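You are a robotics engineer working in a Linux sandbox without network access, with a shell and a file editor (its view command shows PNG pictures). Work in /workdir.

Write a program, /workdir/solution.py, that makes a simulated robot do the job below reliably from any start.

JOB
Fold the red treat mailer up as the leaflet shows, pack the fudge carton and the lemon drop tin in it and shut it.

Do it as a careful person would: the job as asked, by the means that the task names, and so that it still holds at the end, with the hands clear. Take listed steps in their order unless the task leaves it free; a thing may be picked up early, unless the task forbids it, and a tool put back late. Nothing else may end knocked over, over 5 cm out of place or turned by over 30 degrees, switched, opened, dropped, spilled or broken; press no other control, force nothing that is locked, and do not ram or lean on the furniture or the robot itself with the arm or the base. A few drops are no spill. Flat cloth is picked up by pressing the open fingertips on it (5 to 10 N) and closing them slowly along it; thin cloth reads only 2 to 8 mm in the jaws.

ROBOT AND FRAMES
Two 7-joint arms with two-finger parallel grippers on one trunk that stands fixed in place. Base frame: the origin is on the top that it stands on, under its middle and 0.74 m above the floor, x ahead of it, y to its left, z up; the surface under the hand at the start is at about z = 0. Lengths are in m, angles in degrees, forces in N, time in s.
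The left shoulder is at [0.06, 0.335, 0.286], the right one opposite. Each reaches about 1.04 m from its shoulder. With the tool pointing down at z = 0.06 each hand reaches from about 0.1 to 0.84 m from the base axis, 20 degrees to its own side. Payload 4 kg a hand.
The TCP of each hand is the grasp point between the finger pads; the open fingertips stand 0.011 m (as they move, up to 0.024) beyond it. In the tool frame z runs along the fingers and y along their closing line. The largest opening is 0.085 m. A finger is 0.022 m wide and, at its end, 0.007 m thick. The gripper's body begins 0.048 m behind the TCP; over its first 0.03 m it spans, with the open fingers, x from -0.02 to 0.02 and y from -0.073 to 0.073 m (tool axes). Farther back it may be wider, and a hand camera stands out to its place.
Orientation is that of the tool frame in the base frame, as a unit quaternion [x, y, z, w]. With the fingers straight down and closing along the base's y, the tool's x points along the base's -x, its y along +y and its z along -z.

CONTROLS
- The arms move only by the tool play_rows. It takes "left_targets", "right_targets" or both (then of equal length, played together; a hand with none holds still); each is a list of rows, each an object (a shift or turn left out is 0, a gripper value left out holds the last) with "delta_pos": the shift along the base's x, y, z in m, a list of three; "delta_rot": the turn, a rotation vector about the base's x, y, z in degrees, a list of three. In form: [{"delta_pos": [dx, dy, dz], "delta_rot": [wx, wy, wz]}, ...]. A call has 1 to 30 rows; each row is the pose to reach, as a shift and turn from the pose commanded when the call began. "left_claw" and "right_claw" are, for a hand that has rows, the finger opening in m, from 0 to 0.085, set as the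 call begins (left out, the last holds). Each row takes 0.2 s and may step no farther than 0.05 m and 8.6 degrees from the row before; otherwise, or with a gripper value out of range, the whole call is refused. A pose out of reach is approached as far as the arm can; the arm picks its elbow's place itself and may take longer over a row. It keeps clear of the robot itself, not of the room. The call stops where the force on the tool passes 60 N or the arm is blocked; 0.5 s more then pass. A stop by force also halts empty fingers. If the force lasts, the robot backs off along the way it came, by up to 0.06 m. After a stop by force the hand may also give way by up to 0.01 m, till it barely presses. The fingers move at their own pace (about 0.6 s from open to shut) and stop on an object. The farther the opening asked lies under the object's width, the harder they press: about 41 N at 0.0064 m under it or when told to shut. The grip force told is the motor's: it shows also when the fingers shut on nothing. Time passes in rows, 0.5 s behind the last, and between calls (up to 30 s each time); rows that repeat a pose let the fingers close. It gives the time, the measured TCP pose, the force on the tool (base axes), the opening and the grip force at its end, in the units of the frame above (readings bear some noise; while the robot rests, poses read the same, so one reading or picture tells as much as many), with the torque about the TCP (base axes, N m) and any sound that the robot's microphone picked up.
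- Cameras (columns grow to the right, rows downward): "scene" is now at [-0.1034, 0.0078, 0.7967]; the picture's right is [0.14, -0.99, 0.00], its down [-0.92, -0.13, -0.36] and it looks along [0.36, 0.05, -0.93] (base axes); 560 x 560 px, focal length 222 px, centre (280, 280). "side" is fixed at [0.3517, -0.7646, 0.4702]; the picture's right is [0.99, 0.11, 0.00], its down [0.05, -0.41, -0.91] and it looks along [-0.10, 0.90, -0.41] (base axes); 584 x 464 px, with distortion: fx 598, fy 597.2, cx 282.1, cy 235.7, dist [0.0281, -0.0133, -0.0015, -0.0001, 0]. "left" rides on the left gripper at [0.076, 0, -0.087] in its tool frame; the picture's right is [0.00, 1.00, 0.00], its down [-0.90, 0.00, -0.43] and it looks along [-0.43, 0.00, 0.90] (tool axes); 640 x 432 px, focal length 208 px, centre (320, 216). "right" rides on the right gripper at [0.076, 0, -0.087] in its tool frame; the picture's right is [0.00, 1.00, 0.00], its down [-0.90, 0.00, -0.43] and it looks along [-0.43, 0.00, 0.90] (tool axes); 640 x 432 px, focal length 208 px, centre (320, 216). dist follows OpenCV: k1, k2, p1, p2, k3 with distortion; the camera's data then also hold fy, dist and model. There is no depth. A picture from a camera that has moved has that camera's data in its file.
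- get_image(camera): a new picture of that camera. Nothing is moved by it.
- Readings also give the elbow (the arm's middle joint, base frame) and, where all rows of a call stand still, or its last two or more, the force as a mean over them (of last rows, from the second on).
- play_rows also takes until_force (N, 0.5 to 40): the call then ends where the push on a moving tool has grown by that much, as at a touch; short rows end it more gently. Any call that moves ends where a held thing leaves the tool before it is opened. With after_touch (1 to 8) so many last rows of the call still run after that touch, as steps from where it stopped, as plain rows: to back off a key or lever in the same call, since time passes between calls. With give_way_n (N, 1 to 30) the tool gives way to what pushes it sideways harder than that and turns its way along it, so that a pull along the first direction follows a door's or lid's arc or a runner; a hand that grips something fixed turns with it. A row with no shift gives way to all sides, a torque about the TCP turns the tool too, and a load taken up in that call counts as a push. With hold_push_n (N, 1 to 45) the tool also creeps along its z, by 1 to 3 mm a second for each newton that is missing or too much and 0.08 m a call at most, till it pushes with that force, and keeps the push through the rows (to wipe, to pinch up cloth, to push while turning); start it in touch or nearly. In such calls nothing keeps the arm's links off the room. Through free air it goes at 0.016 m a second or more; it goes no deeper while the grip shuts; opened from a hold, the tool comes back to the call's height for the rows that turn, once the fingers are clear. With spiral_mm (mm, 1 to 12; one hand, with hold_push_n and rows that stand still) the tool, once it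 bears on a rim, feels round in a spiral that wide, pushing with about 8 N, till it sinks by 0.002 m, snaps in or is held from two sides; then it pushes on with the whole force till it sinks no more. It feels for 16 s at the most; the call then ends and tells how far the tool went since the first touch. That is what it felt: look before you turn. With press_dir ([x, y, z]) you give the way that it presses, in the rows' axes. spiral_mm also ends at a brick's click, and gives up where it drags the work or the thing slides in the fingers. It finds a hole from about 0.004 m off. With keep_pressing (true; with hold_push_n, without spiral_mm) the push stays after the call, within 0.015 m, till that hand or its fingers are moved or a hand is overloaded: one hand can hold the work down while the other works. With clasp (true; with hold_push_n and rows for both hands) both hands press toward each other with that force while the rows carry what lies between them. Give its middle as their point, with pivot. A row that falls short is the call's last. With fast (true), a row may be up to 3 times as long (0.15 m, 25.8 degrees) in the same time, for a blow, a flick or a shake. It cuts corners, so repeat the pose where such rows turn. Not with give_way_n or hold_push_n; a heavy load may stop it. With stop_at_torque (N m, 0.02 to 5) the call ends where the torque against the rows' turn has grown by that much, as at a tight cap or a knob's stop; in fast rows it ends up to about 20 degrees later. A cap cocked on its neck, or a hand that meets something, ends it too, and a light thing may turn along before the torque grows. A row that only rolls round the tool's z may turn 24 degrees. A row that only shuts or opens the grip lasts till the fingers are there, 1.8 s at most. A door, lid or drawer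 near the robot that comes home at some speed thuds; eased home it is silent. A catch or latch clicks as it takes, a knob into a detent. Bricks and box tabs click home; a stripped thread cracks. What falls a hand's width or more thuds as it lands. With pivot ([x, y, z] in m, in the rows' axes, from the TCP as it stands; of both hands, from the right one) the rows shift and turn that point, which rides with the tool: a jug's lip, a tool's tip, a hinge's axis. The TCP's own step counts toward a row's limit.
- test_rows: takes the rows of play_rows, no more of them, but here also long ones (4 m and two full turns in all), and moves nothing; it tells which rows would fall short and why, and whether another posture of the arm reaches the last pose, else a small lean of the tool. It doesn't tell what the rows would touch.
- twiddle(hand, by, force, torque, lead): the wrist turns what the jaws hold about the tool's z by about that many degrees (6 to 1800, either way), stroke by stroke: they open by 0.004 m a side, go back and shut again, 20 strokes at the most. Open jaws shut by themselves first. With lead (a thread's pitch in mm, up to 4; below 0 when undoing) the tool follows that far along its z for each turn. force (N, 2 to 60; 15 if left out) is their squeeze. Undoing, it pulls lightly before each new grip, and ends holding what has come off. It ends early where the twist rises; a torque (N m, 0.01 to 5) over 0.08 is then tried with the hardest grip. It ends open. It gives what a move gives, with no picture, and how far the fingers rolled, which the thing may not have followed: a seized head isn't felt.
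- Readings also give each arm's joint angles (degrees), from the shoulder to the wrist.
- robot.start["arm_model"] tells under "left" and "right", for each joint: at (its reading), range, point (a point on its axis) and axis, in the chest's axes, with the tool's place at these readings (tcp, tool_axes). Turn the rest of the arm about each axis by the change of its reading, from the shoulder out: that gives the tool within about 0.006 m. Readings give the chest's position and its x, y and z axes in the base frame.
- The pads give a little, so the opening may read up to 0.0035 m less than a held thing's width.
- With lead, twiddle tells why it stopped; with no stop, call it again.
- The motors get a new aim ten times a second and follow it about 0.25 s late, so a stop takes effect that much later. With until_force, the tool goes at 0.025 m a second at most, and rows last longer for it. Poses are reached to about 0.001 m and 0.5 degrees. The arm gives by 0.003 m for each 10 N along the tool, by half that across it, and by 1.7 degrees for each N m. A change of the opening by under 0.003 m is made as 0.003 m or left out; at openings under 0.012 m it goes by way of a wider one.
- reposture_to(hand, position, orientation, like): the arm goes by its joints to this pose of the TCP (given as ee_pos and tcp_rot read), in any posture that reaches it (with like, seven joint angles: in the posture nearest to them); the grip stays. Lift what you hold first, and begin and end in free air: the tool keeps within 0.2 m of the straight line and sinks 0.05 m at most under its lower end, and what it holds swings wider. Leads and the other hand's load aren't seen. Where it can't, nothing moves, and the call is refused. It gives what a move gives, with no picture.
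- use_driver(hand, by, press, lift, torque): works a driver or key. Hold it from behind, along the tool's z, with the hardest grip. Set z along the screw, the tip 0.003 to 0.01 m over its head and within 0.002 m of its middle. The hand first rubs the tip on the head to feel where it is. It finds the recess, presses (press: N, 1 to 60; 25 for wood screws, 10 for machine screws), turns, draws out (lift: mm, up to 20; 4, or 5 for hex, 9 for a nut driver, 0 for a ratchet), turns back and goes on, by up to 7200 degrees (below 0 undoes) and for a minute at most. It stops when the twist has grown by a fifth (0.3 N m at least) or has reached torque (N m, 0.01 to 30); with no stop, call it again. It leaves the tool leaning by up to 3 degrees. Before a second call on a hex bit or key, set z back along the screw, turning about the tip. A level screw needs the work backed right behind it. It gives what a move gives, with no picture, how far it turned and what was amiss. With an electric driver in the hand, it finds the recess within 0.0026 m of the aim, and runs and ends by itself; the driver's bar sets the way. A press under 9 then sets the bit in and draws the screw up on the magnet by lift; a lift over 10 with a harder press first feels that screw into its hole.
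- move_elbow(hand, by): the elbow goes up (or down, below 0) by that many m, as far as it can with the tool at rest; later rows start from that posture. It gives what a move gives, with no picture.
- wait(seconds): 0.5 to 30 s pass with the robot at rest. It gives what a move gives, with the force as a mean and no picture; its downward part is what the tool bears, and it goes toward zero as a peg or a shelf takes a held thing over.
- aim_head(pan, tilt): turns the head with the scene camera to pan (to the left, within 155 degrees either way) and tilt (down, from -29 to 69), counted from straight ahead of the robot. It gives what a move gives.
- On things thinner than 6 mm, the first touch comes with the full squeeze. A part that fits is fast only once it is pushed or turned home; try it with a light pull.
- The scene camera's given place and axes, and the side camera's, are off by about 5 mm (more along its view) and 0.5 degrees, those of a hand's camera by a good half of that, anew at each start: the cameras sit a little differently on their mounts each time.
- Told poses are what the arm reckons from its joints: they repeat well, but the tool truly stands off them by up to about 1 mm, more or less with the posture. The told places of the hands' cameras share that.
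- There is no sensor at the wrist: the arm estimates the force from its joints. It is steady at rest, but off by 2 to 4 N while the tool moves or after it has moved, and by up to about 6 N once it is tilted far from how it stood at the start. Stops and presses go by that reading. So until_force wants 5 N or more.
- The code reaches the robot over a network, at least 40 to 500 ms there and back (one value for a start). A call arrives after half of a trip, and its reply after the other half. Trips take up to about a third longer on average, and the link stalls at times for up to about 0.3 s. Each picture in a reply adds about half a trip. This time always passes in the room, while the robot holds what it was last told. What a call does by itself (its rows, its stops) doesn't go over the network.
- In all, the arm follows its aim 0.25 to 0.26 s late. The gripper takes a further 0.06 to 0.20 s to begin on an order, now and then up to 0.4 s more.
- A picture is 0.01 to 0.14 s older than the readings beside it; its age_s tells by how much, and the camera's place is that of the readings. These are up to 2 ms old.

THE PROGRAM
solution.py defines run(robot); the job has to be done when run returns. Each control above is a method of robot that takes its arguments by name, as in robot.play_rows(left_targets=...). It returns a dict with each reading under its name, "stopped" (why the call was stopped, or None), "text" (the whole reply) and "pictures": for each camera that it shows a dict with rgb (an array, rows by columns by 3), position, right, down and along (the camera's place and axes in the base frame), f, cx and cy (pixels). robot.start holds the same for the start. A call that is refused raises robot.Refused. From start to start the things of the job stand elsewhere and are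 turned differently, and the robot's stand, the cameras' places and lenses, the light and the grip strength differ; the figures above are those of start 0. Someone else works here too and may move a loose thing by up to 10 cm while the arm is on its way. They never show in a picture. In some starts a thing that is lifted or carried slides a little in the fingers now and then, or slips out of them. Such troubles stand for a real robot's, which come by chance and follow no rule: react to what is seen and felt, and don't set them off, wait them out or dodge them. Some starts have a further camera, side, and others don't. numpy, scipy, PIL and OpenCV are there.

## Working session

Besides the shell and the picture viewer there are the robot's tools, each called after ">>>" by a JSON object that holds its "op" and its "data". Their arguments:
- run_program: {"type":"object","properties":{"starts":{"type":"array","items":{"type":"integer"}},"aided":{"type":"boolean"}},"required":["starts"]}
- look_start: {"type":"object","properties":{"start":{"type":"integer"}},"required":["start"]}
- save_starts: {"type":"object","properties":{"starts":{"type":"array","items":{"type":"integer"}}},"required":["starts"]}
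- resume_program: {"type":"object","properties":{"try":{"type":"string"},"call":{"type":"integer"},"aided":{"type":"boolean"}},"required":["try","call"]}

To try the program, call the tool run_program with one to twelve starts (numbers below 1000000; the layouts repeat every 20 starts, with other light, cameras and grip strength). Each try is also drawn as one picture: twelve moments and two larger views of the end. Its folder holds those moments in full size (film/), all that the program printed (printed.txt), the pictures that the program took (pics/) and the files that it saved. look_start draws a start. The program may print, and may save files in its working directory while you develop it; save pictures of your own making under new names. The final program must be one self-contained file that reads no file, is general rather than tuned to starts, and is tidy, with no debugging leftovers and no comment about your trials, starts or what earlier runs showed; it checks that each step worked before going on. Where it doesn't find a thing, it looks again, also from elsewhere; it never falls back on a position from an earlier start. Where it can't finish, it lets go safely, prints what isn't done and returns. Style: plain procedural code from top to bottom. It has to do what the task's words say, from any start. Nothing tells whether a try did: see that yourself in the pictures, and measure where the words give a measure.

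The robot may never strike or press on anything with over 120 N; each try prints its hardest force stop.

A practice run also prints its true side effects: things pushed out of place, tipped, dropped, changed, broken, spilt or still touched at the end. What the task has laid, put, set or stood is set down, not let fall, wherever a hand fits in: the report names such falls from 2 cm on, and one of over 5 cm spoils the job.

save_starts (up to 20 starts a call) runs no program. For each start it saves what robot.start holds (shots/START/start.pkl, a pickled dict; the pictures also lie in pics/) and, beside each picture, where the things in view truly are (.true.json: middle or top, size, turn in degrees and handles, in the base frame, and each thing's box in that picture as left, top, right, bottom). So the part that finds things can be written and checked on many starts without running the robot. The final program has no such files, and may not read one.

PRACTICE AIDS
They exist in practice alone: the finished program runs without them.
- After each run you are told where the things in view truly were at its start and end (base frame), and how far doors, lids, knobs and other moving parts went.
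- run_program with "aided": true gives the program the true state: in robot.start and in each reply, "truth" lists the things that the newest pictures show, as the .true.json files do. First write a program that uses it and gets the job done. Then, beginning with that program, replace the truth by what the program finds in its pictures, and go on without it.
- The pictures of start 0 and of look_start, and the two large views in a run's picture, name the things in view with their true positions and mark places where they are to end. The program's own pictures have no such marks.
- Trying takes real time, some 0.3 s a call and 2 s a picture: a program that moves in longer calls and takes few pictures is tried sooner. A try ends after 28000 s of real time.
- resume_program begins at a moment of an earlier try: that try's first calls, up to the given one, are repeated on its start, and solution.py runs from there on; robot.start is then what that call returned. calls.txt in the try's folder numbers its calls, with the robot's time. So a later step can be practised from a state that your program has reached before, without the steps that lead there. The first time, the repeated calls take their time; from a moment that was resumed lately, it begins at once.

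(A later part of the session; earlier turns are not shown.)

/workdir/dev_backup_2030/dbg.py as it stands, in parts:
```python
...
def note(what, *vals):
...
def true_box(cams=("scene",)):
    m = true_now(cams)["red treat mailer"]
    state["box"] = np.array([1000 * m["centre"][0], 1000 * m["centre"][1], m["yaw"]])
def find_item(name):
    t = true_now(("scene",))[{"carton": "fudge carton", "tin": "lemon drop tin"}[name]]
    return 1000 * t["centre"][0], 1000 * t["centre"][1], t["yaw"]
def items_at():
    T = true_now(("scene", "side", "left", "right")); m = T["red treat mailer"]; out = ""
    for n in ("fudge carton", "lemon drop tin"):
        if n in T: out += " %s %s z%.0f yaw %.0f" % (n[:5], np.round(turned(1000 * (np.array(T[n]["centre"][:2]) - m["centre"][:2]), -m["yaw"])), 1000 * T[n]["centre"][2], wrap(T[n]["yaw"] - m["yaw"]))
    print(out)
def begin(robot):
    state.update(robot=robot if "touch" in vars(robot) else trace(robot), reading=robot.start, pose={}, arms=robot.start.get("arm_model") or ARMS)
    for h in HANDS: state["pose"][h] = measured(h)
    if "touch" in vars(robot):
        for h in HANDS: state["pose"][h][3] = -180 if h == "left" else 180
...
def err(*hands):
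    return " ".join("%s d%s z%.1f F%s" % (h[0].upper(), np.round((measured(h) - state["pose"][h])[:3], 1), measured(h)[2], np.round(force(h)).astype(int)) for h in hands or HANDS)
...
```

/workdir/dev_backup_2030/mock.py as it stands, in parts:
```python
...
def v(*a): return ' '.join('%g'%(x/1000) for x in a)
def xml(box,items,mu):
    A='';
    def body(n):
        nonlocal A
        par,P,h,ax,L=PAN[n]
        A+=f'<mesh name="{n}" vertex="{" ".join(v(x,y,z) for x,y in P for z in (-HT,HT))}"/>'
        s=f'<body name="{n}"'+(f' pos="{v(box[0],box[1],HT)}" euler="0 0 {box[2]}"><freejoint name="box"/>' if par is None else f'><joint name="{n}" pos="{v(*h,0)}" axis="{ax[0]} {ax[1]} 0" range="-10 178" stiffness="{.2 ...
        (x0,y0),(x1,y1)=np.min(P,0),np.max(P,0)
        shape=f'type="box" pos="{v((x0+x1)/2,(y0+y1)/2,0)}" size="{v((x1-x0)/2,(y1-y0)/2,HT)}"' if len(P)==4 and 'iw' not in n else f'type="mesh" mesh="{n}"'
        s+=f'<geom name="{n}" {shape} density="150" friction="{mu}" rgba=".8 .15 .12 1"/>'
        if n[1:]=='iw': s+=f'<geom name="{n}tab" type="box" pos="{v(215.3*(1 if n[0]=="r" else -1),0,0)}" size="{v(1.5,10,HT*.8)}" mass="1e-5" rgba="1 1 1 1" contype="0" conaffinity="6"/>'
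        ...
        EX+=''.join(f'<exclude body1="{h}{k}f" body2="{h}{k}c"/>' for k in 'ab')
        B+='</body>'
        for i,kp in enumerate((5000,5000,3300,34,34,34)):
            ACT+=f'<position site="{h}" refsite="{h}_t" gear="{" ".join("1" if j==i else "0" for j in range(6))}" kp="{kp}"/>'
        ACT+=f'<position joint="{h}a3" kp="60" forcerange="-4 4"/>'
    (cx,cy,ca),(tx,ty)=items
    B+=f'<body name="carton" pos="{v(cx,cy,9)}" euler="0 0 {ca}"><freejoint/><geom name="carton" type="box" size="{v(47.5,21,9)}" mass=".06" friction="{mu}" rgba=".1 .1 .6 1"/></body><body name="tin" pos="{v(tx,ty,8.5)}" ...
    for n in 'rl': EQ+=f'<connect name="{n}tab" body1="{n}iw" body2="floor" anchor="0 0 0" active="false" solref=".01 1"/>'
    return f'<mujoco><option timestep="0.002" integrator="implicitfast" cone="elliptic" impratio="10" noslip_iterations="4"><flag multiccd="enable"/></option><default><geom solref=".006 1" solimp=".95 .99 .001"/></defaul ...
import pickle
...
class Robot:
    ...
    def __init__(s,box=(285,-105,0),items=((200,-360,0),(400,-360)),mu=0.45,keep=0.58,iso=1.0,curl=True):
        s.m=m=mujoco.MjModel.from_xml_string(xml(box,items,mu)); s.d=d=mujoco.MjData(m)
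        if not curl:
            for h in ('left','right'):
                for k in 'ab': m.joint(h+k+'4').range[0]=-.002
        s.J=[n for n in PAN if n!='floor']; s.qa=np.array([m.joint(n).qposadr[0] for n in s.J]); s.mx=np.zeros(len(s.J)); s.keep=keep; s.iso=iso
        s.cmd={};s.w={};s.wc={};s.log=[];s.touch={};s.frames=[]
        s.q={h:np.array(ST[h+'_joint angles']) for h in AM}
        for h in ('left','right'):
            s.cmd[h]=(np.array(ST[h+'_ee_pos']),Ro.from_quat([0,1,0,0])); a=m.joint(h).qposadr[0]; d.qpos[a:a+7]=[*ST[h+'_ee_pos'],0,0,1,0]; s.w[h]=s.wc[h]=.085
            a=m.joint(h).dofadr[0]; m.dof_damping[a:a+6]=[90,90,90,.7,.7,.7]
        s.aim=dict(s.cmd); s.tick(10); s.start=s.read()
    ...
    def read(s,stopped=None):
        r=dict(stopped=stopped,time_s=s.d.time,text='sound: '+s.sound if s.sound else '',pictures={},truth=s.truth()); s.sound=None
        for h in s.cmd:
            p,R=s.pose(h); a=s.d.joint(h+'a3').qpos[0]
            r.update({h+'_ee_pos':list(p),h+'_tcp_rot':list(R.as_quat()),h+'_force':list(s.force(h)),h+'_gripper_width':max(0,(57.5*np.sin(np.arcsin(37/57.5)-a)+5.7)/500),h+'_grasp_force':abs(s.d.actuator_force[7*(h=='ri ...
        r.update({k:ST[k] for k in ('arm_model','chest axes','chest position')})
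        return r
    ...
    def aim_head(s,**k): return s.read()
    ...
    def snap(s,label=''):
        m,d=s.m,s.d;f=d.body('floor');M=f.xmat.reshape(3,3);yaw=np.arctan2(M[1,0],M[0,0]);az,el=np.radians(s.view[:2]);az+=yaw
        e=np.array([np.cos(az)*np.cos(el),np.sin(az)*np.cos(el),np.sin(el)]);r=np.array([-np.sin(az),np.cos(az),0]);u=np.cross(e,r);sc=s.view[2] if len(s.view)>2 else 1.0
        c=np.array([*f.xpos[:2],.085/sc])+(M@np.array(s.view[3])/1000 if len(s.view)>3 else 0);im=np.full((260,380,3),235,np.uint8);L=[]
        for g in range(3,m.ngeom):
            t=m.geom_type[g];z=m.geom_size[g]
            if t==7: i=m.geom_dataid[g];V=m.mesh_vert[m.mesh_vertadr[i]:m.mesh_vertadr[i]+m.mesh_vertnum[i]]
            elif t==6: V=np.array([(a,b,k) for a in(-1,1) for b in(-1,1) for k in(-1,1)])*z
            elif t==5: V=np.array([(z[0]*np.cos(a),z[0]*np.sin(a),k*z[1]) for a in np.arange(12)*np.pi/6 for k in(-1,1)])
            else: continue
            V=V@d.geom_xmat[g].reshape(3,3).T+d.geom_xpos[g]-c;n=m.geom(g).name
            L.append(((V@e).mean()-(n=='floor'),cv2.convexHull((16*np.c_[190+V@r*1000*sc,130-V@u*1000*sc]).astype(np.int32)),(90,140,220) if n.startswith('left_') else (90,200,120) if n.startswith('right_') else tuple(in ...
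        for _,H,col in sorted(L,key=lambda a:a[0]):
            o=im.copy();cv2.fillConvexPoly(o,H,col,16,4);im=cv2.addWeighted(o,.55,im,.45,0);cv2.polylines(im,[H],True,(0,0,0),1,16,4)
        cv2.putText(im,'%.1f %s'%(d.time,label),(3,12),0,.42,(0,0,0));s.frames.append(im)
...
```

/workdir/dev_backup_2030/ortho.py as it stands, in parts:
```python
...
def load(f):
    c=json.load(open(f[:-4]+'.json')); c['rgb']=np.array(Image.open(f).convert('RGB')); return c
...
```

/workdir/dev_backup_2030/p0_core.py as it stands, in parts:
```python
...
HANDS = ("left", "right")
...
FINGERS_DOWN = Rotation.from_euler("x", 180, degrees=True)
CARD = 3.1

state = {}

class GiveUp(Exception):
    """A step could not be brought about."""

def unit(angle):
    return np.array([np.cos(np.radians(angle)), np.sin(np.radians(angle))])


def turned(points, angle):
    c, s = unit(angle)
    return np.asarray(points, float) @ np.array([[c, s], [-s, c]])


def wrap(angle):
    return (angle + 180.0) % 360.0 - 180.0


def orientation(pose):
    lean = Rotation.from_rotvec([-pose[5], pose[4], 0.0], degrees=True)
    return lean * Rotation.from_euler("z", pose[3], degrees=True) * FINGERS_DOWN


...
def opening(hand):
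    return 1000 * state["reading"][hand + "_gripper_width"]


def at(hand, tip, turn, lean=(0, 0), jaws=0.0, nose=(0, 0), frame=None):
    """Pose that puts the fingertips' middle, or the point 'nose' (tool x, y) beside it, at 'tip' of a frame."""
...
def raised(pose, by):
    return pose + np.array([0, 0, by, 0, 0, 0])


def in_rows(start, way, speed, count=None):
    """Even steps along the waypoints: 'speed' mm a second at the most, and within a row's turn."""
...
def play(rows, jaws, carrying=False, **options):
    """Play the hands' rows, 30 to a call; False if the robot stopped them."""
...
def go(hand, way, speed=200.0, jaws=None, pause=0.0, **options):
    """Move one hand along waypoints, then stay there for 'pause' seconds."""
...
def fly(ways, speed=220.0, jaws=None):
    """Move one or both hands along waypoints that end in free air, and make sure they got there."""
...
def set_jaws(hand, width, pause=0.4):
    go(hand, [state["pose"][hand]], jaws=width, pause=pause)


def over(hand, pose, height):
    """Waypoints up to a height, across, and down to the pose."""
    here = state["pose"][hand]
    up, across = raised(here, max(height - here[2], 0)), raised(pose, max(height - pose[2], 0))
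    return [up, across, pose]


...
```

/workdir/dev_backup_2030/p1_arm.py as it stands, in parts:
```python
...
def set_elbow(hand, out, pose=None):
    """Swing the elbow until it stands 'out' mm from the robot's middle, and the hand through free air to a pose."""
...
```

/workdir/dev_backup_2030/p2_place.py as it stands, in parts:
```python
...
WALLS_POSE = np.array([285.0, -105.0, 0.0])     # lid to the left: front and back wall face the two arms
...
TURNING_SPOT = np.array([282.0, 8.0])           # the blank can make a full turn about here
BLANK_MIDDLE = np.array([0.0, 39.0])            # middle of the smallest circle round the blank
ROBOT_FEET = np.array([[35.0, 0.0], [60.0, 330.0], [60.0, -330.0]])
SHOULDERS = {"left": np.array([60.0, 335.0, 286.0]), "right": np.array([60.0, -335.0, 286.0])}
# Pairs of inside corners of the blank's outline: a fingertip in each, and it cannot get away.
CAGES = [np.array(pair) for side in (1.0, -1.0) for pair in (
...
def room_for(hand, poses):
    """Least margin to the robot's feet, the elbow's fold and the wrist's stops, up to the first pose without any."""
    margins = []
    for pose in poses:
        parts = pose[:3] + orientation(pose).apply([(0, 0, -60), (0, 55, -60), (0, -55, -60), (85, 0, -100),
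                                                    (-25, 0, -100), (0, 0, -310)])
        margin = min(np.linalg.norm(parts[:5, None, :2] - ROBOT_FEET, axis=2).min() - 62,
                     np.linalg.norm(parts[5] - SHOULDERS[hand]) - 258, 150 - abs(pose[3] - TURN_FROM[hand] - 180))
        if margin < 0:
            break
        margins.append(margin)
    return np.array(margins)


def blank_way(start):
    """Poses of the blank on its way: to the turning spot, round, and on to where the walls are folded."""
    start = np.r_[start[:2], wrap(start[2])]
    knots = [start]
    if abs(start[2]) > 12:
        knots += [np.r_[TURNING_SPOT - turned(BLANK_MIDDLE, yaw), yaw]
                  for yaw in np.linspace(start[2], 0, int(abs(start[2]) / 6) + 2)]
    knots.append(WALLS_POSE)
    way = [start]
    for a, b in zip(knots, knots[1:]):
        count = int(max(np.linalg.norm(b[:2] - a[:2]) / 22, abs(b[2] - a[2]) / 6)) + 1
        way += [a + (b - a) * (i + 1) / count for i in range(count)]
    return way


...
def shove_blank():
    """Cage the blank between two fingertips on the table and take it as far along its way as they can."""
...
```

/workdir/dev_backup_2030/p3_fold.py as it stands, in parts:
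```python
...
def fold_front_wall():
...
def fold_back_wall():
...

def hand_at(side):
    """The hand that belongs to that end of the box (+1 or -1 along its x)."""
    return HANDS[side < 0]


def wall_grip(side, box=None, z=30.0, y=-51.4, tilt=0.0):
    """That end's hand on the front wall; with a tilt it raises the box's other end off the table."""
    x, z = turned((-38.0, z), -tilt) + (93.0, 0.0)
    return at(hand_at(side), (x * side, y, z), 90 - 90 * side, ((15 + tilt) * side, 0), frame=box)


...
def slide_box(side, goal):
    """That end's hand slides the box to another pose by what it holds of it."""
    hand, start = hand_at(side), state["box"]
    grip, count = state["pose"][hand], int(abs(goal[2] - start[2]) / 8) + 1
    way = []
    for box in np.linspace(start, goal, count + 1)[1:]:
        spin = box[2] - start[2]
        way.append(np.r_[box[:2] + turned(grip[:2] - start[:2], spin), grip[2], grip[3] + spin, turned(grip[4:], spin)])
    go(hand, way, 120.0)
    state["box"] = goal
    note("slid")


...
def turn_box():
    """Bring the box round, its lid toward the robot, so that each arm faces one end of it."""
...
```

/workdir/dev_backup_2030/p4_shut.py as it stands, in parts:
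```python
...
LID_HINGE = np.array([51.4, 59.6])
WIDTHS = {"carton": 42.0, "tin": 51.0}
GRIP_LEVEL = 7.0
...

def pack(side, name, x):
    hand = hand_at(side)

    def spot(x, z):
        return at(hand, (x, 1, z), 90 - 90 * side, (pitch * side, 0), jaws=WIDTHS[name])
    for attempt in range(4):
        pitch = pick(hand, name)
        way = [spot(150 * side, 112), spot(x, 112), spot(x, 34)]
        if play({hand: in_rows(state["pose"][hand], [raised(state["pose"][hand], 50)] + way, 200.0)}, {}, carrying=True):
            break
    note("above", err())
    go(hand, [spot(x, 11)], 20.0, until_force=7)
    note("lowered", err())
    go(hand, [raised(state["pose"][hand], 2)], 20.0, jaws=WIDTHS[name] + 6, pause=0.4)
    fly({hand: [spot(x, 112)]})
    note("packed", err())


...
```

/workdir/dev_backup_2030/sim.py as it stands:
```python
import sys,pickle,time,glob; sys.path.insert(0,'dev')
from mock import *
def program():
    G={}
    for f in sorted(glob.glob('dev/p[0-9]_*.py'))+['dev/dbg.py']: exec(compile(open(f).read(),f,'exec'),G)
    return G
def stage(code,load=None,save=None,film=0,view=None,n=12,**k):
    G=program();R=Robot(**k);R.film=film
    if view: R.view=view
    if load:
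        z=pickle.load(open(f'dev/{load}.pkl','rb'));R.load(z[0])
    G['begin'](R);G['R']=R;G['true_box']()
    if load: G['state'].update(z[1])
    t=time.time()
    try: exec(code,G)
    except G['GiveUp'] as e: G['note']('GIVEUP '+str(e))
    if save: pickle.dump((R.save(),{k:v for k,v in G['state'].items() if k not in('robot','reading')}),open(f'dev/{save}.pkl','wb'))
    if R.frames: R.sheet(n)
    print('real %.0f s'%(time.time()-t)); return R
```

View /workdir/v.png

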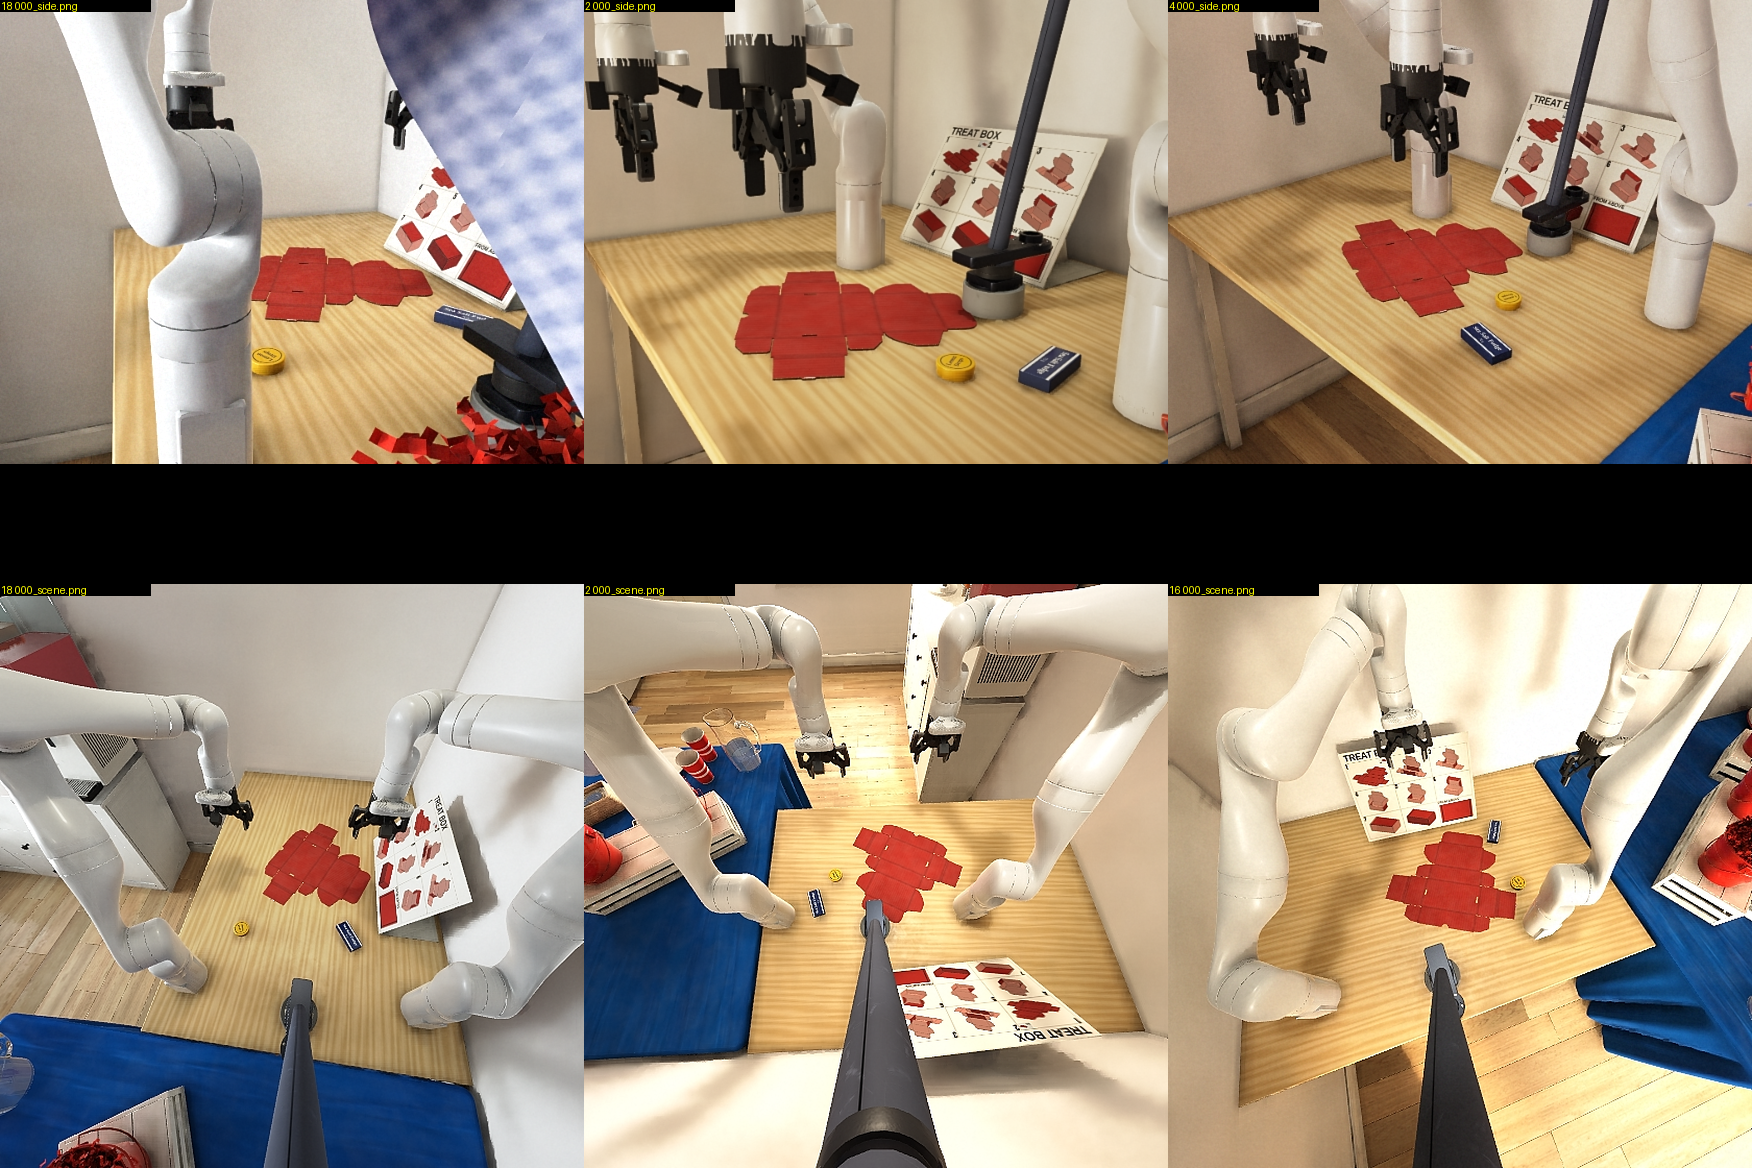

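```bash
cd /workdir; cp -r dev dev_backup_2045; cd dev; mv p4_shut.py p6_shut.py; mv p3_fold.py p5_fold.py; mv p2_place.py p4_place.py
python3 - <<'E'
import re
s=open('p6_shut.py').read()
a=s.index('WIDTHS = ');b=s.index('def pack(side')
s=s[:a]+'\n\n'+s[b:]
open('p6_shut.py','w').write(s)
s=open('p4_place.py').read()
s=s.replace('SHOULDERS = {"left": np.array([60.0, 335.0, 286.0]), "right": np.array([60.0, -335.0, 286.0])}\n','')
s=s.replace("np.r_[TURNING_SPOT - turned(BLANK_MIDDLE, yaw), yaw]\n","np.r_[TURNING_SPOT - turned(BLANK_MIDDLE, yaw), yaw] + state[\"shift\"]\n").replace("knots.append(WALLS_POSE)","knots.append(WALLS_POSE + state[\"shift\"])")
open('p4_place.py','w').write(s)
s=open('p0_core.py').read()
s=s.replace('CARD = 3.1\n','CARD = 3.1\nSHOULDERS = {"left": np.array([60.0, 335.0, 286.0]), "right": np.array([60.0, -335.0, 286.0])}\n')
s=s.replace('def unit(angle):','''def hand_at(side):
    """The hand that belongs to that side: +1 is the robot's left and the box's +x end."""
    return HANDS[side < 0]


def unit(angle):''')
open('p0_core.py','w').write(s)
s=open('p5_fold.py').read()
a=s.index('def hand_at(side)');b=s.index('def wall_grip')
s=s[:a]+s[b:]
s=s.replace('''    hand, start = hand_at(side), state["box"]
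''','''    hand, start, goal = hand_at(side), state["box"], goal + state["shift"]
''')
open('p5_fold.py','w').write(s)
s=open('dbg.py').read()
s=s.replace("pose={}, arms=","pose={}, clicks=0, shift=np.zeros(3), arms=")
open('dbg.py','w').write(s)
E
cat > p3_items.py <<'E'


# ---------------------------------------------------------------- picking up the items

WIDTHS = {"carton": 42.0, "tin": 51.0}
PARKING = np.array([[335.0, 320.0], [440.0, 320.0], [335.0, 400.0], [250.0, 320.0]])


def lookout(hand, turn):
    """A pose from which the hand's camera overlooks the work."""
    side = 1 if hand == "left" else -1
    return np.array([365.0 - 35.0 * unit(turn)[0], side * 150.0, 250.0, -side * turn, 0.0, 0.0])


def item_pose(hand, name, place, pitch=None):
    """Jaws astride an item on the table, the hand leaning away from its shoulder as far as the arm needs."""
    turn = np.degrees(np.arctan2(*(place[:2] - SHOULDERS[hand][:2])[::-1]))
    if name == "carton":
        turn += wrap(2 * (place[2] - turn)) / 2
    for pitch in range(0, 43, 3) if pitch is None else [pitch]:
        level = max(7.0, 11 * unit(pitch)[1] + 2.5)
        pose = at(hand, (0, 0, level), turn, pitch * unit(turn), jaws=WIDTHS[name], frame=(*place[:2], 0))
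        if np.linalg.norm(pose[:3] + orientation(pose).apply([0, 0, -310]) - SHOULDERS[hand]) > 270:
            break
    return pose, pitch


def pick(hand, name):
    pose, pitch = item_pose(hand, name, np.array(find_item(name)))
    fly({hand: over(hand, raised(pose, 50), 120)}, jaws={hand: 80})
    note("hover", name, pitch)
    go(hand, [raised(pose, 20), pose], 100.0)
    set_jaws(hand, 0, 0.6)
    note("picked", opening(hand))
    return pitch


def carry(hand, way):
    """Take what the hand holds along waypoints; False if it has slipped out."""
    return play({hand: in_rows(state["pose"][hand], way, 200.0)}, {}, carrying=True)


def set_down(hand, name, pose):
    """Lower the held item toward a pose until it touches, and let go."""
    go(hand, [raised(pose, -6)], 20.0, until_force=7)
    note("lowered", err(hand))
    go(hand, [raised(state["pose"][hand], 2)], 20.0, jaws=WIDTHS[name] + 6, pause=0.4)


def park_items(side):
    """Set the items aside, out of the way of the folding and near the hand that will pack them."""
    hand = hand_at(side)
    for name, other in (("carton", "tin"), ("tin", "carton")):
        for attempt in range(4):
            place, taken = np.array(find_item(name)), np.array(find_item(other))[:2]
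            spots = PARKING * (1, side) + state["shift"][:2] * (1, 0.7)
            if side * (place[1] - spots[0, 1]) > -15 and 310 < place[0] < 470:
                break
            spot = next(spot for spot in spots[[1, 0, 2, 3] if name == "carton" else [0, 1, 2, 3]]
                        if np.linalg.norm(spot - taken) > 95)
            pitch = pick(hand, name)
            pose, _ = item_pose(hand, name, np.r_[spot, 0.0], pitch)
            if carry(hand, over(hand, raised(pose, 10), pose[2] + 28)):
                set_down(hand, name, pose)
            fly({hand: [raised(state["pose"][hand], 60)]})
            note("parked")


def survey():
    state["reading"] = state["robot"].aim_head(pan=0, tilt=68)
    for hand in HANDS:
        set_elbow(hand, ELBOW_OUT[0], lookout(hand, 180))
    note("survey")
    fly({hand: [lookout(hand, 0)] for hand in HANDS})
    note("survey")
ELBOW_OUT=[230]
E
cd ..; cat > t.py <<'E'
import sys,json,glob; sys.path.insert(0,'dev')
from sim import *
def layout(k):
    T={}
    for f in glob.glob(f'shots/{k}/pics/*.true.json'):
        for t in json.load(open(f))['things']: T[t['name']]=t
    g=lambda n:(1000*T[n]['centre'][0],1000*T[n]['centre'][1],T[n]['yaw'])
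    return dict(box=g('red treat mailer'),items=(g('fudge carton'),g('lemon drop tin')[:2]))
if __name__=='__main__':
  k=int(sys.argv[1])
  R=stage('''
ELB[0]=1;ONLY[0]="^$"
survey();park_items(%d);shove_blank()
fold_front_wall();fold_back_wall();turn_box()'''%(1 if k in(2,4,18) else -1),**layout(k))
E
python3 t.py 1 | cut -c1-250
```

```text
  10 survey  | off 0.0 0.0 0.0 tilt 1  || Lswing~mm:21 Rswing~mm:27 E 
  15 survey  | off 0.0 0.0 0.0 tilt 1  ||  E l158..229 q6>65 r159..229 q6>65
  19 hover carton 30 | off 0.0 0.0 0.0 tilt 1  ||  E r73..166 q6>40
  22 picked 40.8 | off 0.0 0.0 0.0 tilt 1  || Rpada~carton:16 Rpadb~carton:16 E r42..62 q6>30
  27 lowered R d[0. 0. 0.] z27.6 F[0 0 0] | off 0.0 0.0 0.0 tilt 1  || Rpada~carton:16 Rpadb~carton:15 E r57..132 q6>36
  29 parked  | off 0.0 0.0 0.0 tilt 1  || Rpada~carton:15 Rpadb~carton:15 E r131..136 q6>58
  31 hover carton 15 | off 0.0 0.0 0.0 tilt 1  ||  E r141..167 q6>47
  34 picked 40.8 | off 0.0 0.0 0.0 tilt 1  || Rpada~carton:15 Rpadb~carton:15 E r158..159 q6>39
  36 lowered R d[0. 0. 0.] z28.8 F[0 0 0] | off 0.0 0.0 0.0 tilt 1  || Rpada~carton:14 Rpadb~carton:14 E r159..160 q6>39
  39 parked  | off 0.0 0.0 0.0 tilt 1  || Rpada~carton:14 Rpadb~carton:14 E r160..163 q6>39
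  40 hover carton 15 | off 0.0 0.0 0.0 tilt 1  ||  E r163..171 q6>46
  43 picked 40.8 | off 0.0 0.0 0.0 tilt 1  || Rpada~carton:15 Rpadb~carton:15 E r161..163 q6>38
  45 lowered R d[0. 0. 0.] z28.8 F[0 0 0] | off 0.0 0.0 0.0 tilt 1  || Rpada~carton:14 Rpadb~carton:14 E r162..164 q6>38
  48 parked  | off 0.0 0.0 0.0 tilt 1  || Rpada~carton:14 Rpadb~carton:14 E r163..167 q6>39
  49 hover carton 15 | off 0.0 0.0 0.0 tilt 1  ||  E r166..175 q6>46
  52 picked 40.8 | off 0.0 0.0 0.0 tilt 1  || Rpada~carton:15 Rpadb~carton:15 E r165..166 q6>38
  54 lowered R d[0. 0. 0.] z28.8 F[0 0 0] | off 0.0 0.0 0.0 tilt 1  || Rpada~carton:14 Rpadb~carton:14 E r165..167 q6>37
  57 parked  | off 0.0 0.0 0.0 tilt 1  || Rpada~carton:14 Rpadb~carton:14 E r166..170 q6>38
  60 cage 22 {'left': (-137, -53, 90, (1, 18)), 'right': (137, 53, 90, (18, 1))} [259.4 -23.8 -35.5] | off -0.1 -0.1 0.0 tilt 1  || Rq4~LIMIT:2 E l31..158 q6>52 r-3..170 q6>47
  62 GIVEUP the blank does not slide: force  | off -3.6 -3.6 2.1 tilt 1  || Lwrist~HOLE:4 Rpadb~rbe:48 Lpada~low:6 Lpada~lwt:8 E l19..27 q6>50 r-18..-9 q6>56
real 5 s
```

```bash
cd /workdir; python3 - <<'E'
s=open('dev/mock.py').read()
s=s.replace('<geom name="POST" type="box" size=".05 .025 .045" pos=".025 0 .045"','<geom name="BRACKET" type="box" size=".05 .025 .02" pos=".025 0 .075" contype="1" conaffinity="6"/><geom name="POST" type="cylinder" size=".04 .045" pos="0 0 .045"')
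s=s.replace('''<geom name="LEAFLET" type="box" size=".002 .5 .16" pos=".621 0 .13" euler="0 35 0"''','''<geom name="LEAFLET" type="box" {leaf}''')
s=s.replace("def xml(box,items,mu):\n","def xml(box,items,mu):\n    leaf='size=\".21 .002 .164\" pos=\".48 -.33 .133\" euler=\"36 0 0\"' if box[0]>500 else 'size=\".002 .5 .16\" pos=\".621 0 .13\" euler=\"0 35 0\"'\n")
s=s.replace("for g in range(3,m.ngeom)","for g in range(4,m.ngeom)")
open('dev/mock.py','w').write(s)
s=open('dev/p4_place.py').read()
a=s.index('def blank_way');b=s.index('    way = [start]')
s=s[:a]+'''def blank_way(start):
    """Poses of the blank on its way: clear of the robot's feet, round, and on to where the walls are folded."""
    start = np.r_[start[:2], wrap(start[2])]
    turning = np.linspace(start[2], 0, int(abs(start[2]) / 6) + 2) if abs(start[2]) > 12 else []
    knots = [np.r_[TURNING_SPOT - turned(BLANK_MIDDLE, yaw), yaw] + state["shift"] for yaw in turning]
    knots = [start, *knots, WALLS_POSE + state["shift"]]
    if knots[1][0] > start[0] + 10:
        knots.insert(1, np.r_[knots[1][0], start[1:]])
'''+s[b:]
s+='''

def place_blank():
    for attempt in range(6):
        true_box()
        off = state["box"] - WALLS_POSE - state["shift"]
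        if np.hypot(*off[:2]) < 12 and abs(wrap(off[2])) < 4:
            state["box"][2] = wrap(state["box"][2])
            return
        shove_blank()
    raise GiveUp("the blank does not come to its place")
'''
open('dev/p4_place.py','w').write(s)
s=open('dev/p3_items.py').read()
s=s.replace("PARKING = np.array([[335.0, 320.0], [440.0, 320.0], [335.0, 400.0], [250.0, 320.0]])","PARKING = {\"carton\": (440.0, 335.0, 465.0, 310.0), \"tin\": (335.0, 440.0, 310.0, 465.0, 280.0, 490.0)}")
a=s.index("            place, taken =");b=s.index("            pitch = pick(hand, name)\n            pose, _")
s=s[:a]+'''            place, taken = np.array(find_item(name)), np.array(find_item(other))[:2]
            lane = side * 320.0 + 0.7 * state["shift"][1]
            if side * (place[1] - lane) > -15 and 270 < place[0] < 500:
                break
            spot = max(([x, lane] for x in PARKING[name]), key=lambda spot: min(np.linalg.norm(spot - taken), 92))
'''+s[b:]
s=s.replace("ELBOW_OUT=[230]","ELBOW_OUT=[287]").replace("raised(pose, -6)], 20.0","raised(pose, -3)], 20.0")
open('dev/p3_items.py','w').write(s)
E
cat > t2.py <<'E'
from t import *
for k in map(int,sys.argv[1:]):
  print('== layout',k)
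  R=stage('''
ELB[0]=1;ONLY[0]="^$"
if %d==18: state["shift"]=np.array([30.,60,0])
real=note
def note(w,*v):
    if w in("cage","shoved") or "GIVE" in w: real(w,*v[:1])
survey();park_items(%d);place_blank()'''%(k,1 if k in(2,4,18) else -1),**layout(k))
E
(python3 t2.py 0 1 2 3 4 5 6 7 8 9 > /tmp/a.txt &  python3 t2.py 10 11 12 13 14 15 16 17 18 19 > /tmp/b.txt; wait); cat /tmp/a.txt /tmp/b.txt | grep -v ^real | sed -E 's/[LR]pad[ab]~[a-z]+:[0-9]+ ?//g; s/[LR]swing~mm:[0-9]+ ?//g; s/ L d\[.*\| off/ off/; s/tilt 1//' | cut -c1-200
```

```text
== layout 0
  39 cage 17 | off 0.0 0.0 0.0 tilt 0  || E l265..297 q6>18 r38..309 q6>10
  46 shoved off 3.7 3.6 -1.9 tilt 0  || E l115..262 q6>14 r28..153 q6>20
== layout 1
  29 GIVEUP the right hand was stopped: force  | off -0.1 -0.1 0.0 tilt 0  || Rcam~LEAFLET:48 Rwrist~HOLE:3 Rq4~LIMIT:2 E l137..297 q6>18 r38..309 q6>10
== layout 2
  37 cage 24 | off 0.0 0.0 0.0 tilt 0  || Lq4~LIMIT:2 Lcam~LEAFLET:48 E l80..297 q6>17 r38..309 q6>10
  46 shoved off 0.4 6.0 -1.5 tilt 0  || Rq4~LIMIT:2 Rwrist~HOLE:3 E l66..123 q6>33 r127..195 q6>19
  49 cage 3 | off 0.0 0.0 0.0 tilt 0  || Lwrist~right_wrist:1 E l115..215 q6>27 r119..215 q6>26
  53 shoved off 1.7 2.9 0.0 tilt 0  || E l143..187 q6>24 r107..145 q6>21
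== layout 3
  39 cage 26 | off 0.0 0.0 0.0 tilt 0  || E l80..297 q6>17 r38..345 q6>10
  48 shoved off 0.1 6.6 -1.8 tilt 0  || Rwrist~HOLE:9 Rq4~LIMIT:3 E l73..222 q6>16 r122..212 q6>15
== layout 4
  41 cage 26 | off 0.0 0.0 0.0 tilt 0  || E l45..297 q6>12 r38..345 q6>10
  50 shoved off 0.4 6.0 -1.6 tilt 0  || Rwrist~HOLE:3 Rq4~LIMIT:2 E l31..100 q6>34 r124..212 q6>17
  54 cage 3 | off 0.0 0.0 0.0 tilt 0  || Lwrist~right_wrist:1 E l94..199 q6>28 r116..212 q6>26
  58 shoved off 1.7 2.9 0.1 tilt 0  || E l127..171 q6>24 r104..141 q6>21
== layout 5
  37 cage 28 | off 0.0 0.0 0.0 tilt 0  || E l45..297 q6>12 r38..345 q6>10
  47 shoved off 3.5 2.8 -1.6 tilt 0  || E l84..203 q6>18 r76..236 q6>24
== layout 6
  38 cage 28 | off 0.0 0.0 0.0 tilt 0  || Lwrist~HOLE:10 Lq4~LIMIT:4 E l45..297 q6>12 r38..345 q6>10
  48 shoved off 0.0 6.4 -1.8 tilt 0  || Lwrist~HOLE:14 Lq4~LIMIT:4 Rwrist~HOLE:9 Rq4~LIMIT:4 E l78..205 q6>16 r87..169 q6>19
== layout 7
  40 cage 19 | off -0.1 -0.0 0.1 tilt 0  || E l45..297 q6>12 r38..345 q6>10
  41 GIVEUP the blank does not slide: force  | off -0.4 -1.1 0.1 tilt 0  || Rwrist~HOLE:9 Lbka~rbe:16 E l185..206 q6>27 r58..67 q6>42
== layout 8
  42 cage 31 | off 0.0 0.0 0.0 tilt 0  || E l45..297 q6>12 r38..345 q6>10
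  52 shoved off 3.9 3.3 -1.8 tilt 0  || E l78..206 q6>17 r36..200 q6>21
== layout 9
  39 cage 34 | off 0.0 0.0 0.0 tilt 0  || E l45..297 q6>9 r31..345 q6>10
  50 shoved off -0.1 -3.3 1.6 tilt 0  || E l76..245 q6>5 r12..179 q6>20
== layout 10
  42 cage 30 | off 0.0 0.0 0.0 tilt 0  || Rwrist~HOLE:13 Rq4~LIMIT:4 E l209..297 q6>28 r105..297 q6>14
  53 shoved off 0.1 6.4 -1.8 tilt 0  || Rwrist~HOLE:9 Rq4~LIMIT:4 E l77..207 q6>24 r84..165 q6>19
== layout 11
  37 cage 29 | off 0.0 0.0 0.0 tilt 0  || E l189..297 q6>28 r46..301 q6>11
  47 shoved off -0.2 0.2 -1.9 tilt 0  || Lwrist~HOLE:4 Lq4~LIMIT:2 Lcoupb~BRACKET:48 E l124..225 q6>-19 r33..223 q6>13
  54 cage 13 | off 0.0 0.0 0.0 tilt 0  || Lq7~LIMIT:20 E l247..425 q6>-101 r115..237 q6>29
  60 shoved off 4.0 3.6 -1.9 tilt 0  || Lq7~LIMIT:18 E l274..421 q6>-99 r100..170 q6>20
== layout 12
  38 cage 18 | off 0.0 0.0 0.0 tilt 0  || E l189..298 q6>16 r46..312 q6>11
  46 shoved off 3.8 3.3 -1.8 tilt 0  || E l113..266 q6>12 r46..179 q6>21
== layout 13
  27 cage 16 | off -0.2 -0.5 0.2   || E l181..298 q6>16 r46..312 q6>11
  28 GIVEUP the blank does not slide: force  | off -0.3 -0.6 0.2   || E l168..177 q6>37 r92..106 q6>32
== layout 14
  28 cage 34 | off 0.1 0.1 -0.1 tilt 0  || Rwrist~WIDE:101 E l76..298 q6>16 r46..360 q6>11
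  39 shoved off 0.1 6.3 -1.7 tilt 0  || Rwrist~HOLE:9 Rq4~LIMIT:4 E l66..148 q6>24 r58..238 q6>12
== layout 15
  27 GIVEUP the right hand was stopped: force  | off 0.5 -0.0 0.0 tilt 0  || Rpada~LEAFLET:27 Ra~CURL:18 Rcam~LEAFLET:45 E l76..298 q6>16 r46..360 q6>11
== layout 16
  25 cage 21 | off 0.0 0.0 0.0 tilt 0  || E l76..298 q6>16 r46..360 q6>11
  33 shoved off -0.6 5.1 -1.7 tilt 0  || Lwrist~HOLE:4 Lq4~LIMIT:2 Lcoupb~BRACKET:39 E l104..224 q6>-19 r53..114 q6>21
  41 cage 13 | off 0.0 0.0 0.0 tilt 0  || Lq7~LIMIT:22 E l247..432 q6>-100 r83..115 q6>31
  47 shoved off 3.9 3.7 -1.9 tilt 0  || Lq7~LIMIT:20 E l274..428 q6>-98 r71..140 q6>21
== layout 17
  43 cage 26 | off -0.1 0.0 0.0   || E l76..298 q6>16 r46..360 q6>10
  45 GIVEUP the blank does not slide: force  | off 13.2 -1.4 2.8   || Lbka~llw:10 E l181..204 q6>21 r79..88 q6>37
== layout 18
  14 GIVEUP a hand was stopped on its way: force  | off 0.0 0.0 0.0 tilt 0  || Lcam~right_coupb:42 E l76..298 q6>16 r46..360 q6>10
== layout 19
  38 cage 30 | off 0.0 0.0 0.0 tilt 0  || E l76..298 q6>13 r46..360 q6>10
  49 shoved off -0.1 -3.3 1.6 tilt 0  || E l90..204 q6>10 r74..230 q6>23
```

```bash
cd /workdir; python3 - <<'E'
s=open('dev/mock.py').read()
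a=s.index("    leaf='size");b=s.index("\n",a)
s=s[:a]+"""    leaf='size=".21 .002 .164" pos="%s" quat="%g %g %g %g"'%(v(*LEAF[:2],133),*np.roll(Ro.from_euler('xz',[-36,LEAF[2]],degrees=True).as_quat(),1))"""+s[b:]
s=s.replace("HT=1.55\n","HT=1.55;LEAF=[623,0,-90]\n").replace("s.cmd={};s.w={}","s.elb=dict.fromkeys(AM,(999,-999,999));s.cmd={};s.w={}")
open('dev/mock.py','w').write(s)
s=open('t.py').read()
s=s.replace("    return dict(box","    LEAF[:]=g('mailer leaflet') if 'mailer leaflet' in T else {13:(690,-90,-90),2:(-200,-200,90),4:(-200,0,90)}.get(k,(690,200,-90))\n    return dict(box")
open('t.py','w').write(s)
s=open('dev/p4_place.py').read()
s=s.replace("axis=2).min() - 62","axis=2).min() - 72")
open('dev/p4_place.py','w').write(s)
s=open('dev/p3_items.py').read()
s=s.replace('''            pitch = pick(hand, name)
            pose, _''','''            if -side * place[1] > -50:
                fly({hand_at(-side): [np.array([370.0, place[1] - 210 * side, 330.0, 0.0, 0.0, 0.0])]})
            pitch = pick(hand, name)
            pose, _''')
open('dev/p3_items.py','w').write(s)
E
cat > all.sh <<'E'
(python3 $1 0 1 2 3 4 5 6 7 8 9 > /tmp/a.txt &  python3 $1 10 11 12 13 14 15 16 17 18 19 > /tmp/b.txt; wait); cat /tmp/a.txt /tmp/b.txt | grep -v ^real | sed -E 's/[LR]pad[ab]~[a-z]+:[0-9]+ ?//g; s/[LR]swing~mm:[0-9]+ ?//g; s/[LR]q4~LIMIT:[0-4] ?//g; s/ L d\[.*\| off/ off/; s/tilt [01]//; s/\| off -?0.[01] -?0.[01] -?0.[01]//' | cut -c1-200 | tr '\n' '@' | sed 's/== layout \([0-9]*\)@/L\1/g' | tr '@' '\n'
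E
bash all.sh t2.py
```

```text
L0  39 cage 17    || E l265..297 q6>18 r38..309 q6>10
  46 shoved off 3.7 3.6 -1.9   || E l115..262 q6>14 r28..153 q6>20
L1  28 cage 24    || E l137..297 q6>42 r107..297 q6>27
  32 GIVEUP the blank does not slide: force  | off -57.7 9.8 30.3   || Lwrist~HOLE:4 E l123..169 q6>29 r67..99 q6>27
L2  40 cage 24    || E l81..297 q6>15 r200..297 q6>23
  49 shoved off 0.4 5.7 -1.5   || Rwrist~HOLE:3 E l67..124 q6>33 r127..195 q6>19
  53 cage 3    || Lwrist~right_wrist:1 E l115..215 q6>27 r119..215 q6>26
  57 shoved off 1.6 2.8 0.1   || E l143..188 q6>24 r107..145 q6>21
L3  39 cage 26    || E l224..297 q6>20 r129..345 q6>16
  48 shoved off 0.1 6.6 -1.8   || Rwrist~HOLE:9 E l73..222 q6>16 r122..212 q6>15
L4  41 cage 26    || E l45..297 q6>12 r217..297 q6>21
  50 shoved off 0.4 6.0 -1.6   || Rwrist~HOLE:3 E l31..100 q6>34 r124..212 q6>17
  54 cage 3    || Lwrist~right_wrist:1 E l94..199 q6>28 r116..212 q6>26
  58 shoved off 1.7 2.9 0.1   || E l127..171 q6>24 r104..141 q6>21
L5  37 cage 28    || E l207..297 q6>21 r90..318 q6>10
  47 shoved off 3.5 2.8 -1.6   || E l84..203 q6>18 r76..236 q6>24
L6  38 cage 28    || Lwrist~HOLE:10 E l208..297 q6>20 r104..303 q6>11
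  48 shoved off 0.0 6.4 -1.8   || Lwrist~HOLE:14 Rwrist~HOLE:9 E l78..205 q6>16 r87..169 q6>19
L7  39 cage 19    || E l203..297 q6>30 r81..297 q6>12
  47 shoved off 0.1 6.7 -1.9   || Rwrist~HOLE:9 E l65..200 q6>28 r67..176 q6>18
L8  42 cage 31    || E l210..297 q6>20 r48..297 q6>22
  52 shoved off 3.9 3.3 -1.8   || E l78..206 q6>17 r36..200 q6>21
L9  39 cage 34    || E l248..297 q6>9 r31..297 q6>13
  50 shoved off -0.1 -3.3 1.6   || E l76..245 q6>5 r12..179 q6>20
L10  42 cage 30    || Rwrist~HOLE:13 E l209..297 q6>28 r105..297 q6>14
  53 shoved off 0.1 6.4 -1.8   || Rwrist~HOLE:9 E l77..207 q6>24 r84..165 q6>19
L11  37 cage 28    || E l206..297 q6>20 r46..301 q6>11
  46 shoved off 0.1 1.7 -1.7   || E l78..202 q6>17 r33..220 q6>13
  54 cage 14    ||  E l145..225 q6>28 r113..234 q6>29
  60 shoved off 4.1 3.8 -2.0   || E l123..187 q6>20 r99..169 q6>20
L12  38 cage 18    || E l269..298 q6>16 r57..312 q6>15
  46 shoved off 3.8 3.3 -1.8   || E l113..266 q6>12 r46..179 q6>21
L13  27 cage 16    || E l182..297 q6>40 r106..300 q6>26
  33 shoved off 4.0 3.5 -1.9   || E l130..181 q6>20 r62..127 q6>21
L14  28 cage 34    || Rwrist~WIDE:101 E l76..297 q6>45 r238..360 q6>15
  39 shoved off 0.1 6.3 -1.7   || Rwrist~HOLE:9 E l66..148 q6>24 r58..238 q6>12
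L15  38 cage 28    || E l184..297 q6>45 r66..312 q6>10
  48 shoved off -0.1 6.0 -2.0   || Lwrist~HOLE:4 Lcoupb~BRACKET:41 E l126..228 q6>-20 r52..234 q6>15
  56 cage 13    || Lq7~LIMIT:22 E l249..432 q6>-102 r127..247 q6>29
  62 shoved off 3.9 3.5 -1.9   || Lq7~LIMIT:20 E l274..428 q6>-100 r112..184 q6>21
L16  25 cage 21    || E l118..297 q6>46 r118..299 q6>25
  33 shoved off -0.6 5.1 -1.7   || Lwrist~HOLE:4 Lcoupb~BRACKET:39 E l104..224 q6>-19 r53..114 q6>21
  41 cage 13    || Lq7~LIMIT:22 E l247..432 q6>-100 r83..115 q6>31
  47 shoved off 3.9 3.7 -1.9   || Lq7~LIMIT:20 E l274..428 q6>-98 r71..140 q6>21
L17  43 cage 24    || E l202..297 q6>25 r101..309 q6>10
  52 shoved off 4.1 3.5 -1.9   || E l88..198 q6>22 r87..218 q6>22
L18  45 cage 33    || Lwrist~WIDE:15 E l69..299 q6>20 r116..337 q6>61
  56 shoved off -0.0 4.2 1.8   || E l131..242 q6>13 r49..114 q6>42
  61 cage 12    ||  E l181..252 q6>33 r93..132 q6>35
  67 shoved off 0.0 6.4 -1.8   || E l119..177 q6>31 r58..131 q6>31
L19  40 cage 30    || E l196..320 q6>13 r89..314 q6>10
  50 shoved off -0.1 -3.3 1.6   || E l82..197 q6>10 r73..230 q6>23
```

```bash
cd /workdir; cat > t3.py <<'E'
from t import *
k=int(sys.argv[1])
R=stage('''
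ELB[0]=1;ONLY[0]="^$"
real=note
def note(w,*v):
    if w in("cage","shoved","parked") or "GIVE" in w: real(w,*v); print(state["pose"]["left"].round(),state["pose"]["right"].round()); items_at()
survey();park_items(-1);R.film=2;true_box();shove_blank()''',view=(-90,89,0.45),**layout(k))
for i in range(R.d.ncon):
    a,b=R.m.geom(R.d.contact[i].geom1).name,R.m.geom(R.d.contact[i].geom2).name
    if 'table' not in a+b: print(a,b)
E
python3 t3.py 1 | cut -c1-220; python3 t3.py 16 | cut -c1-220
```

```text
  25 parked  | off 0.0 0.0 0.0 tilt 0  || Lswing~mm:7 Rswing~mm:10 Rpada~carton:16 Rpadb~carton:16 E l284..297 q6>62 r128..297 q6>27
[330. 150. 250.   0.  -0.  -0.] [ 476. -320.   90.   -0.   30.    0.]
 fudge [ 16. 396.] z9 yaw -44 lemon [ 87. 352.] z8 yaw 136
  28 cage 24 {'left': (-137, -53, 90, (1, 18)), 'right': (137, 53, 90, (18, 1))} [259.4 -23.8 -35.5] | off 0.0 0.0 0.0 tilt 0  ||  E l137..297 q6>42 r107..269 q6>31
[266. 131.  41. -46.  12. -14.] [ 147. -179.   40.  -46.   12.   13.]
 fudge [ 16. 396.] z9 yaw -44 lemon [ 87. 352.] z8 yaw 136
  32 GIVEUP the blank does not slide: force  | off -57.7 9.8 30.3 tilt 0  || Lwrist~HOLE:4 Rpadb~rbe:48 Lpada~low:3 Lpadb~low:3 Lpada~lfe:6 Rpadb~row:1 E l123..169 q6>29 r67..99 q6>27
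[212. 169.  27.  -9.  18.  -4.] [ 274. -141.   25.   -9.    2.   18.]
 fudge [258. 297.] z9 yaw -74 lemon [298. 223.] z8 yaw 106
real 6 s
LEAFLET tf
left_pada lfe
right_padb rbe
left_pada left_padb
left_pada left_padb
left_pada left_padb
right_pada right_padb
right_pada right_padb
right_pada right_padb
  22 parked  | off 0.0 0.0 0.0 tilt 0  || Lswing~mm:7 Rswing~mm:10 Rpada~tin:18 Rpadb~tin:17 E l284..297 q6>62 r239..299 q6>31
[330. 150. 250.   0.  -0.  -0.] [ 344. -320.   91.    3.   24.    1.]
 fudge [115. 283.] z9 yaw -92 lemon [149. 189.] z10 yaw 118
  25 cage 21 {'left': (-137, -53, 90, (1, 18)), 'right': (137, 53, 90, (18, 1))} [259.4 -23.8 -35.4] | off 0.0 0.0 0.0 tilt 0  ||  E l118..297 q6>46 r118..244 q6>25
[252.  66.  41. -28.  15.  -9.] [ 235. -265.   40.  -28.    8.   16.]
 fudge [115. 283.] z9 yaw -92 lemon [150. 189.] z10 yaw 118
  33 shoved L d[-0.  0.  0.] z76.4 F[0 0 0] R d[-0.  -0.  -0.4] z74.7 F[0 0 0] | off -0.6 5.1 -1.7 tilt 0  || Lwrist~HOLE:4 Rpadb~rbe:7 Lpada~lfe:5 Rpadb~row:2 Lq4~LIMIT:2 Lcoupb~BRACKET:39 E l104..224 q6>-19 r53..114 q6
[101.  12.  76.  55.  11.  14.] [416. -49.  75.  55. -15.  10.]
 fudge [ 328. -148.] z9 yaw -173 lemon [ 238. -196.] z8 yaw 42
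real 6 s
left_pada left_padb
left_pada left_padb
left_pada left_padb
right_pada right_padb
right_pada right_padb
right_pada right_padb
```

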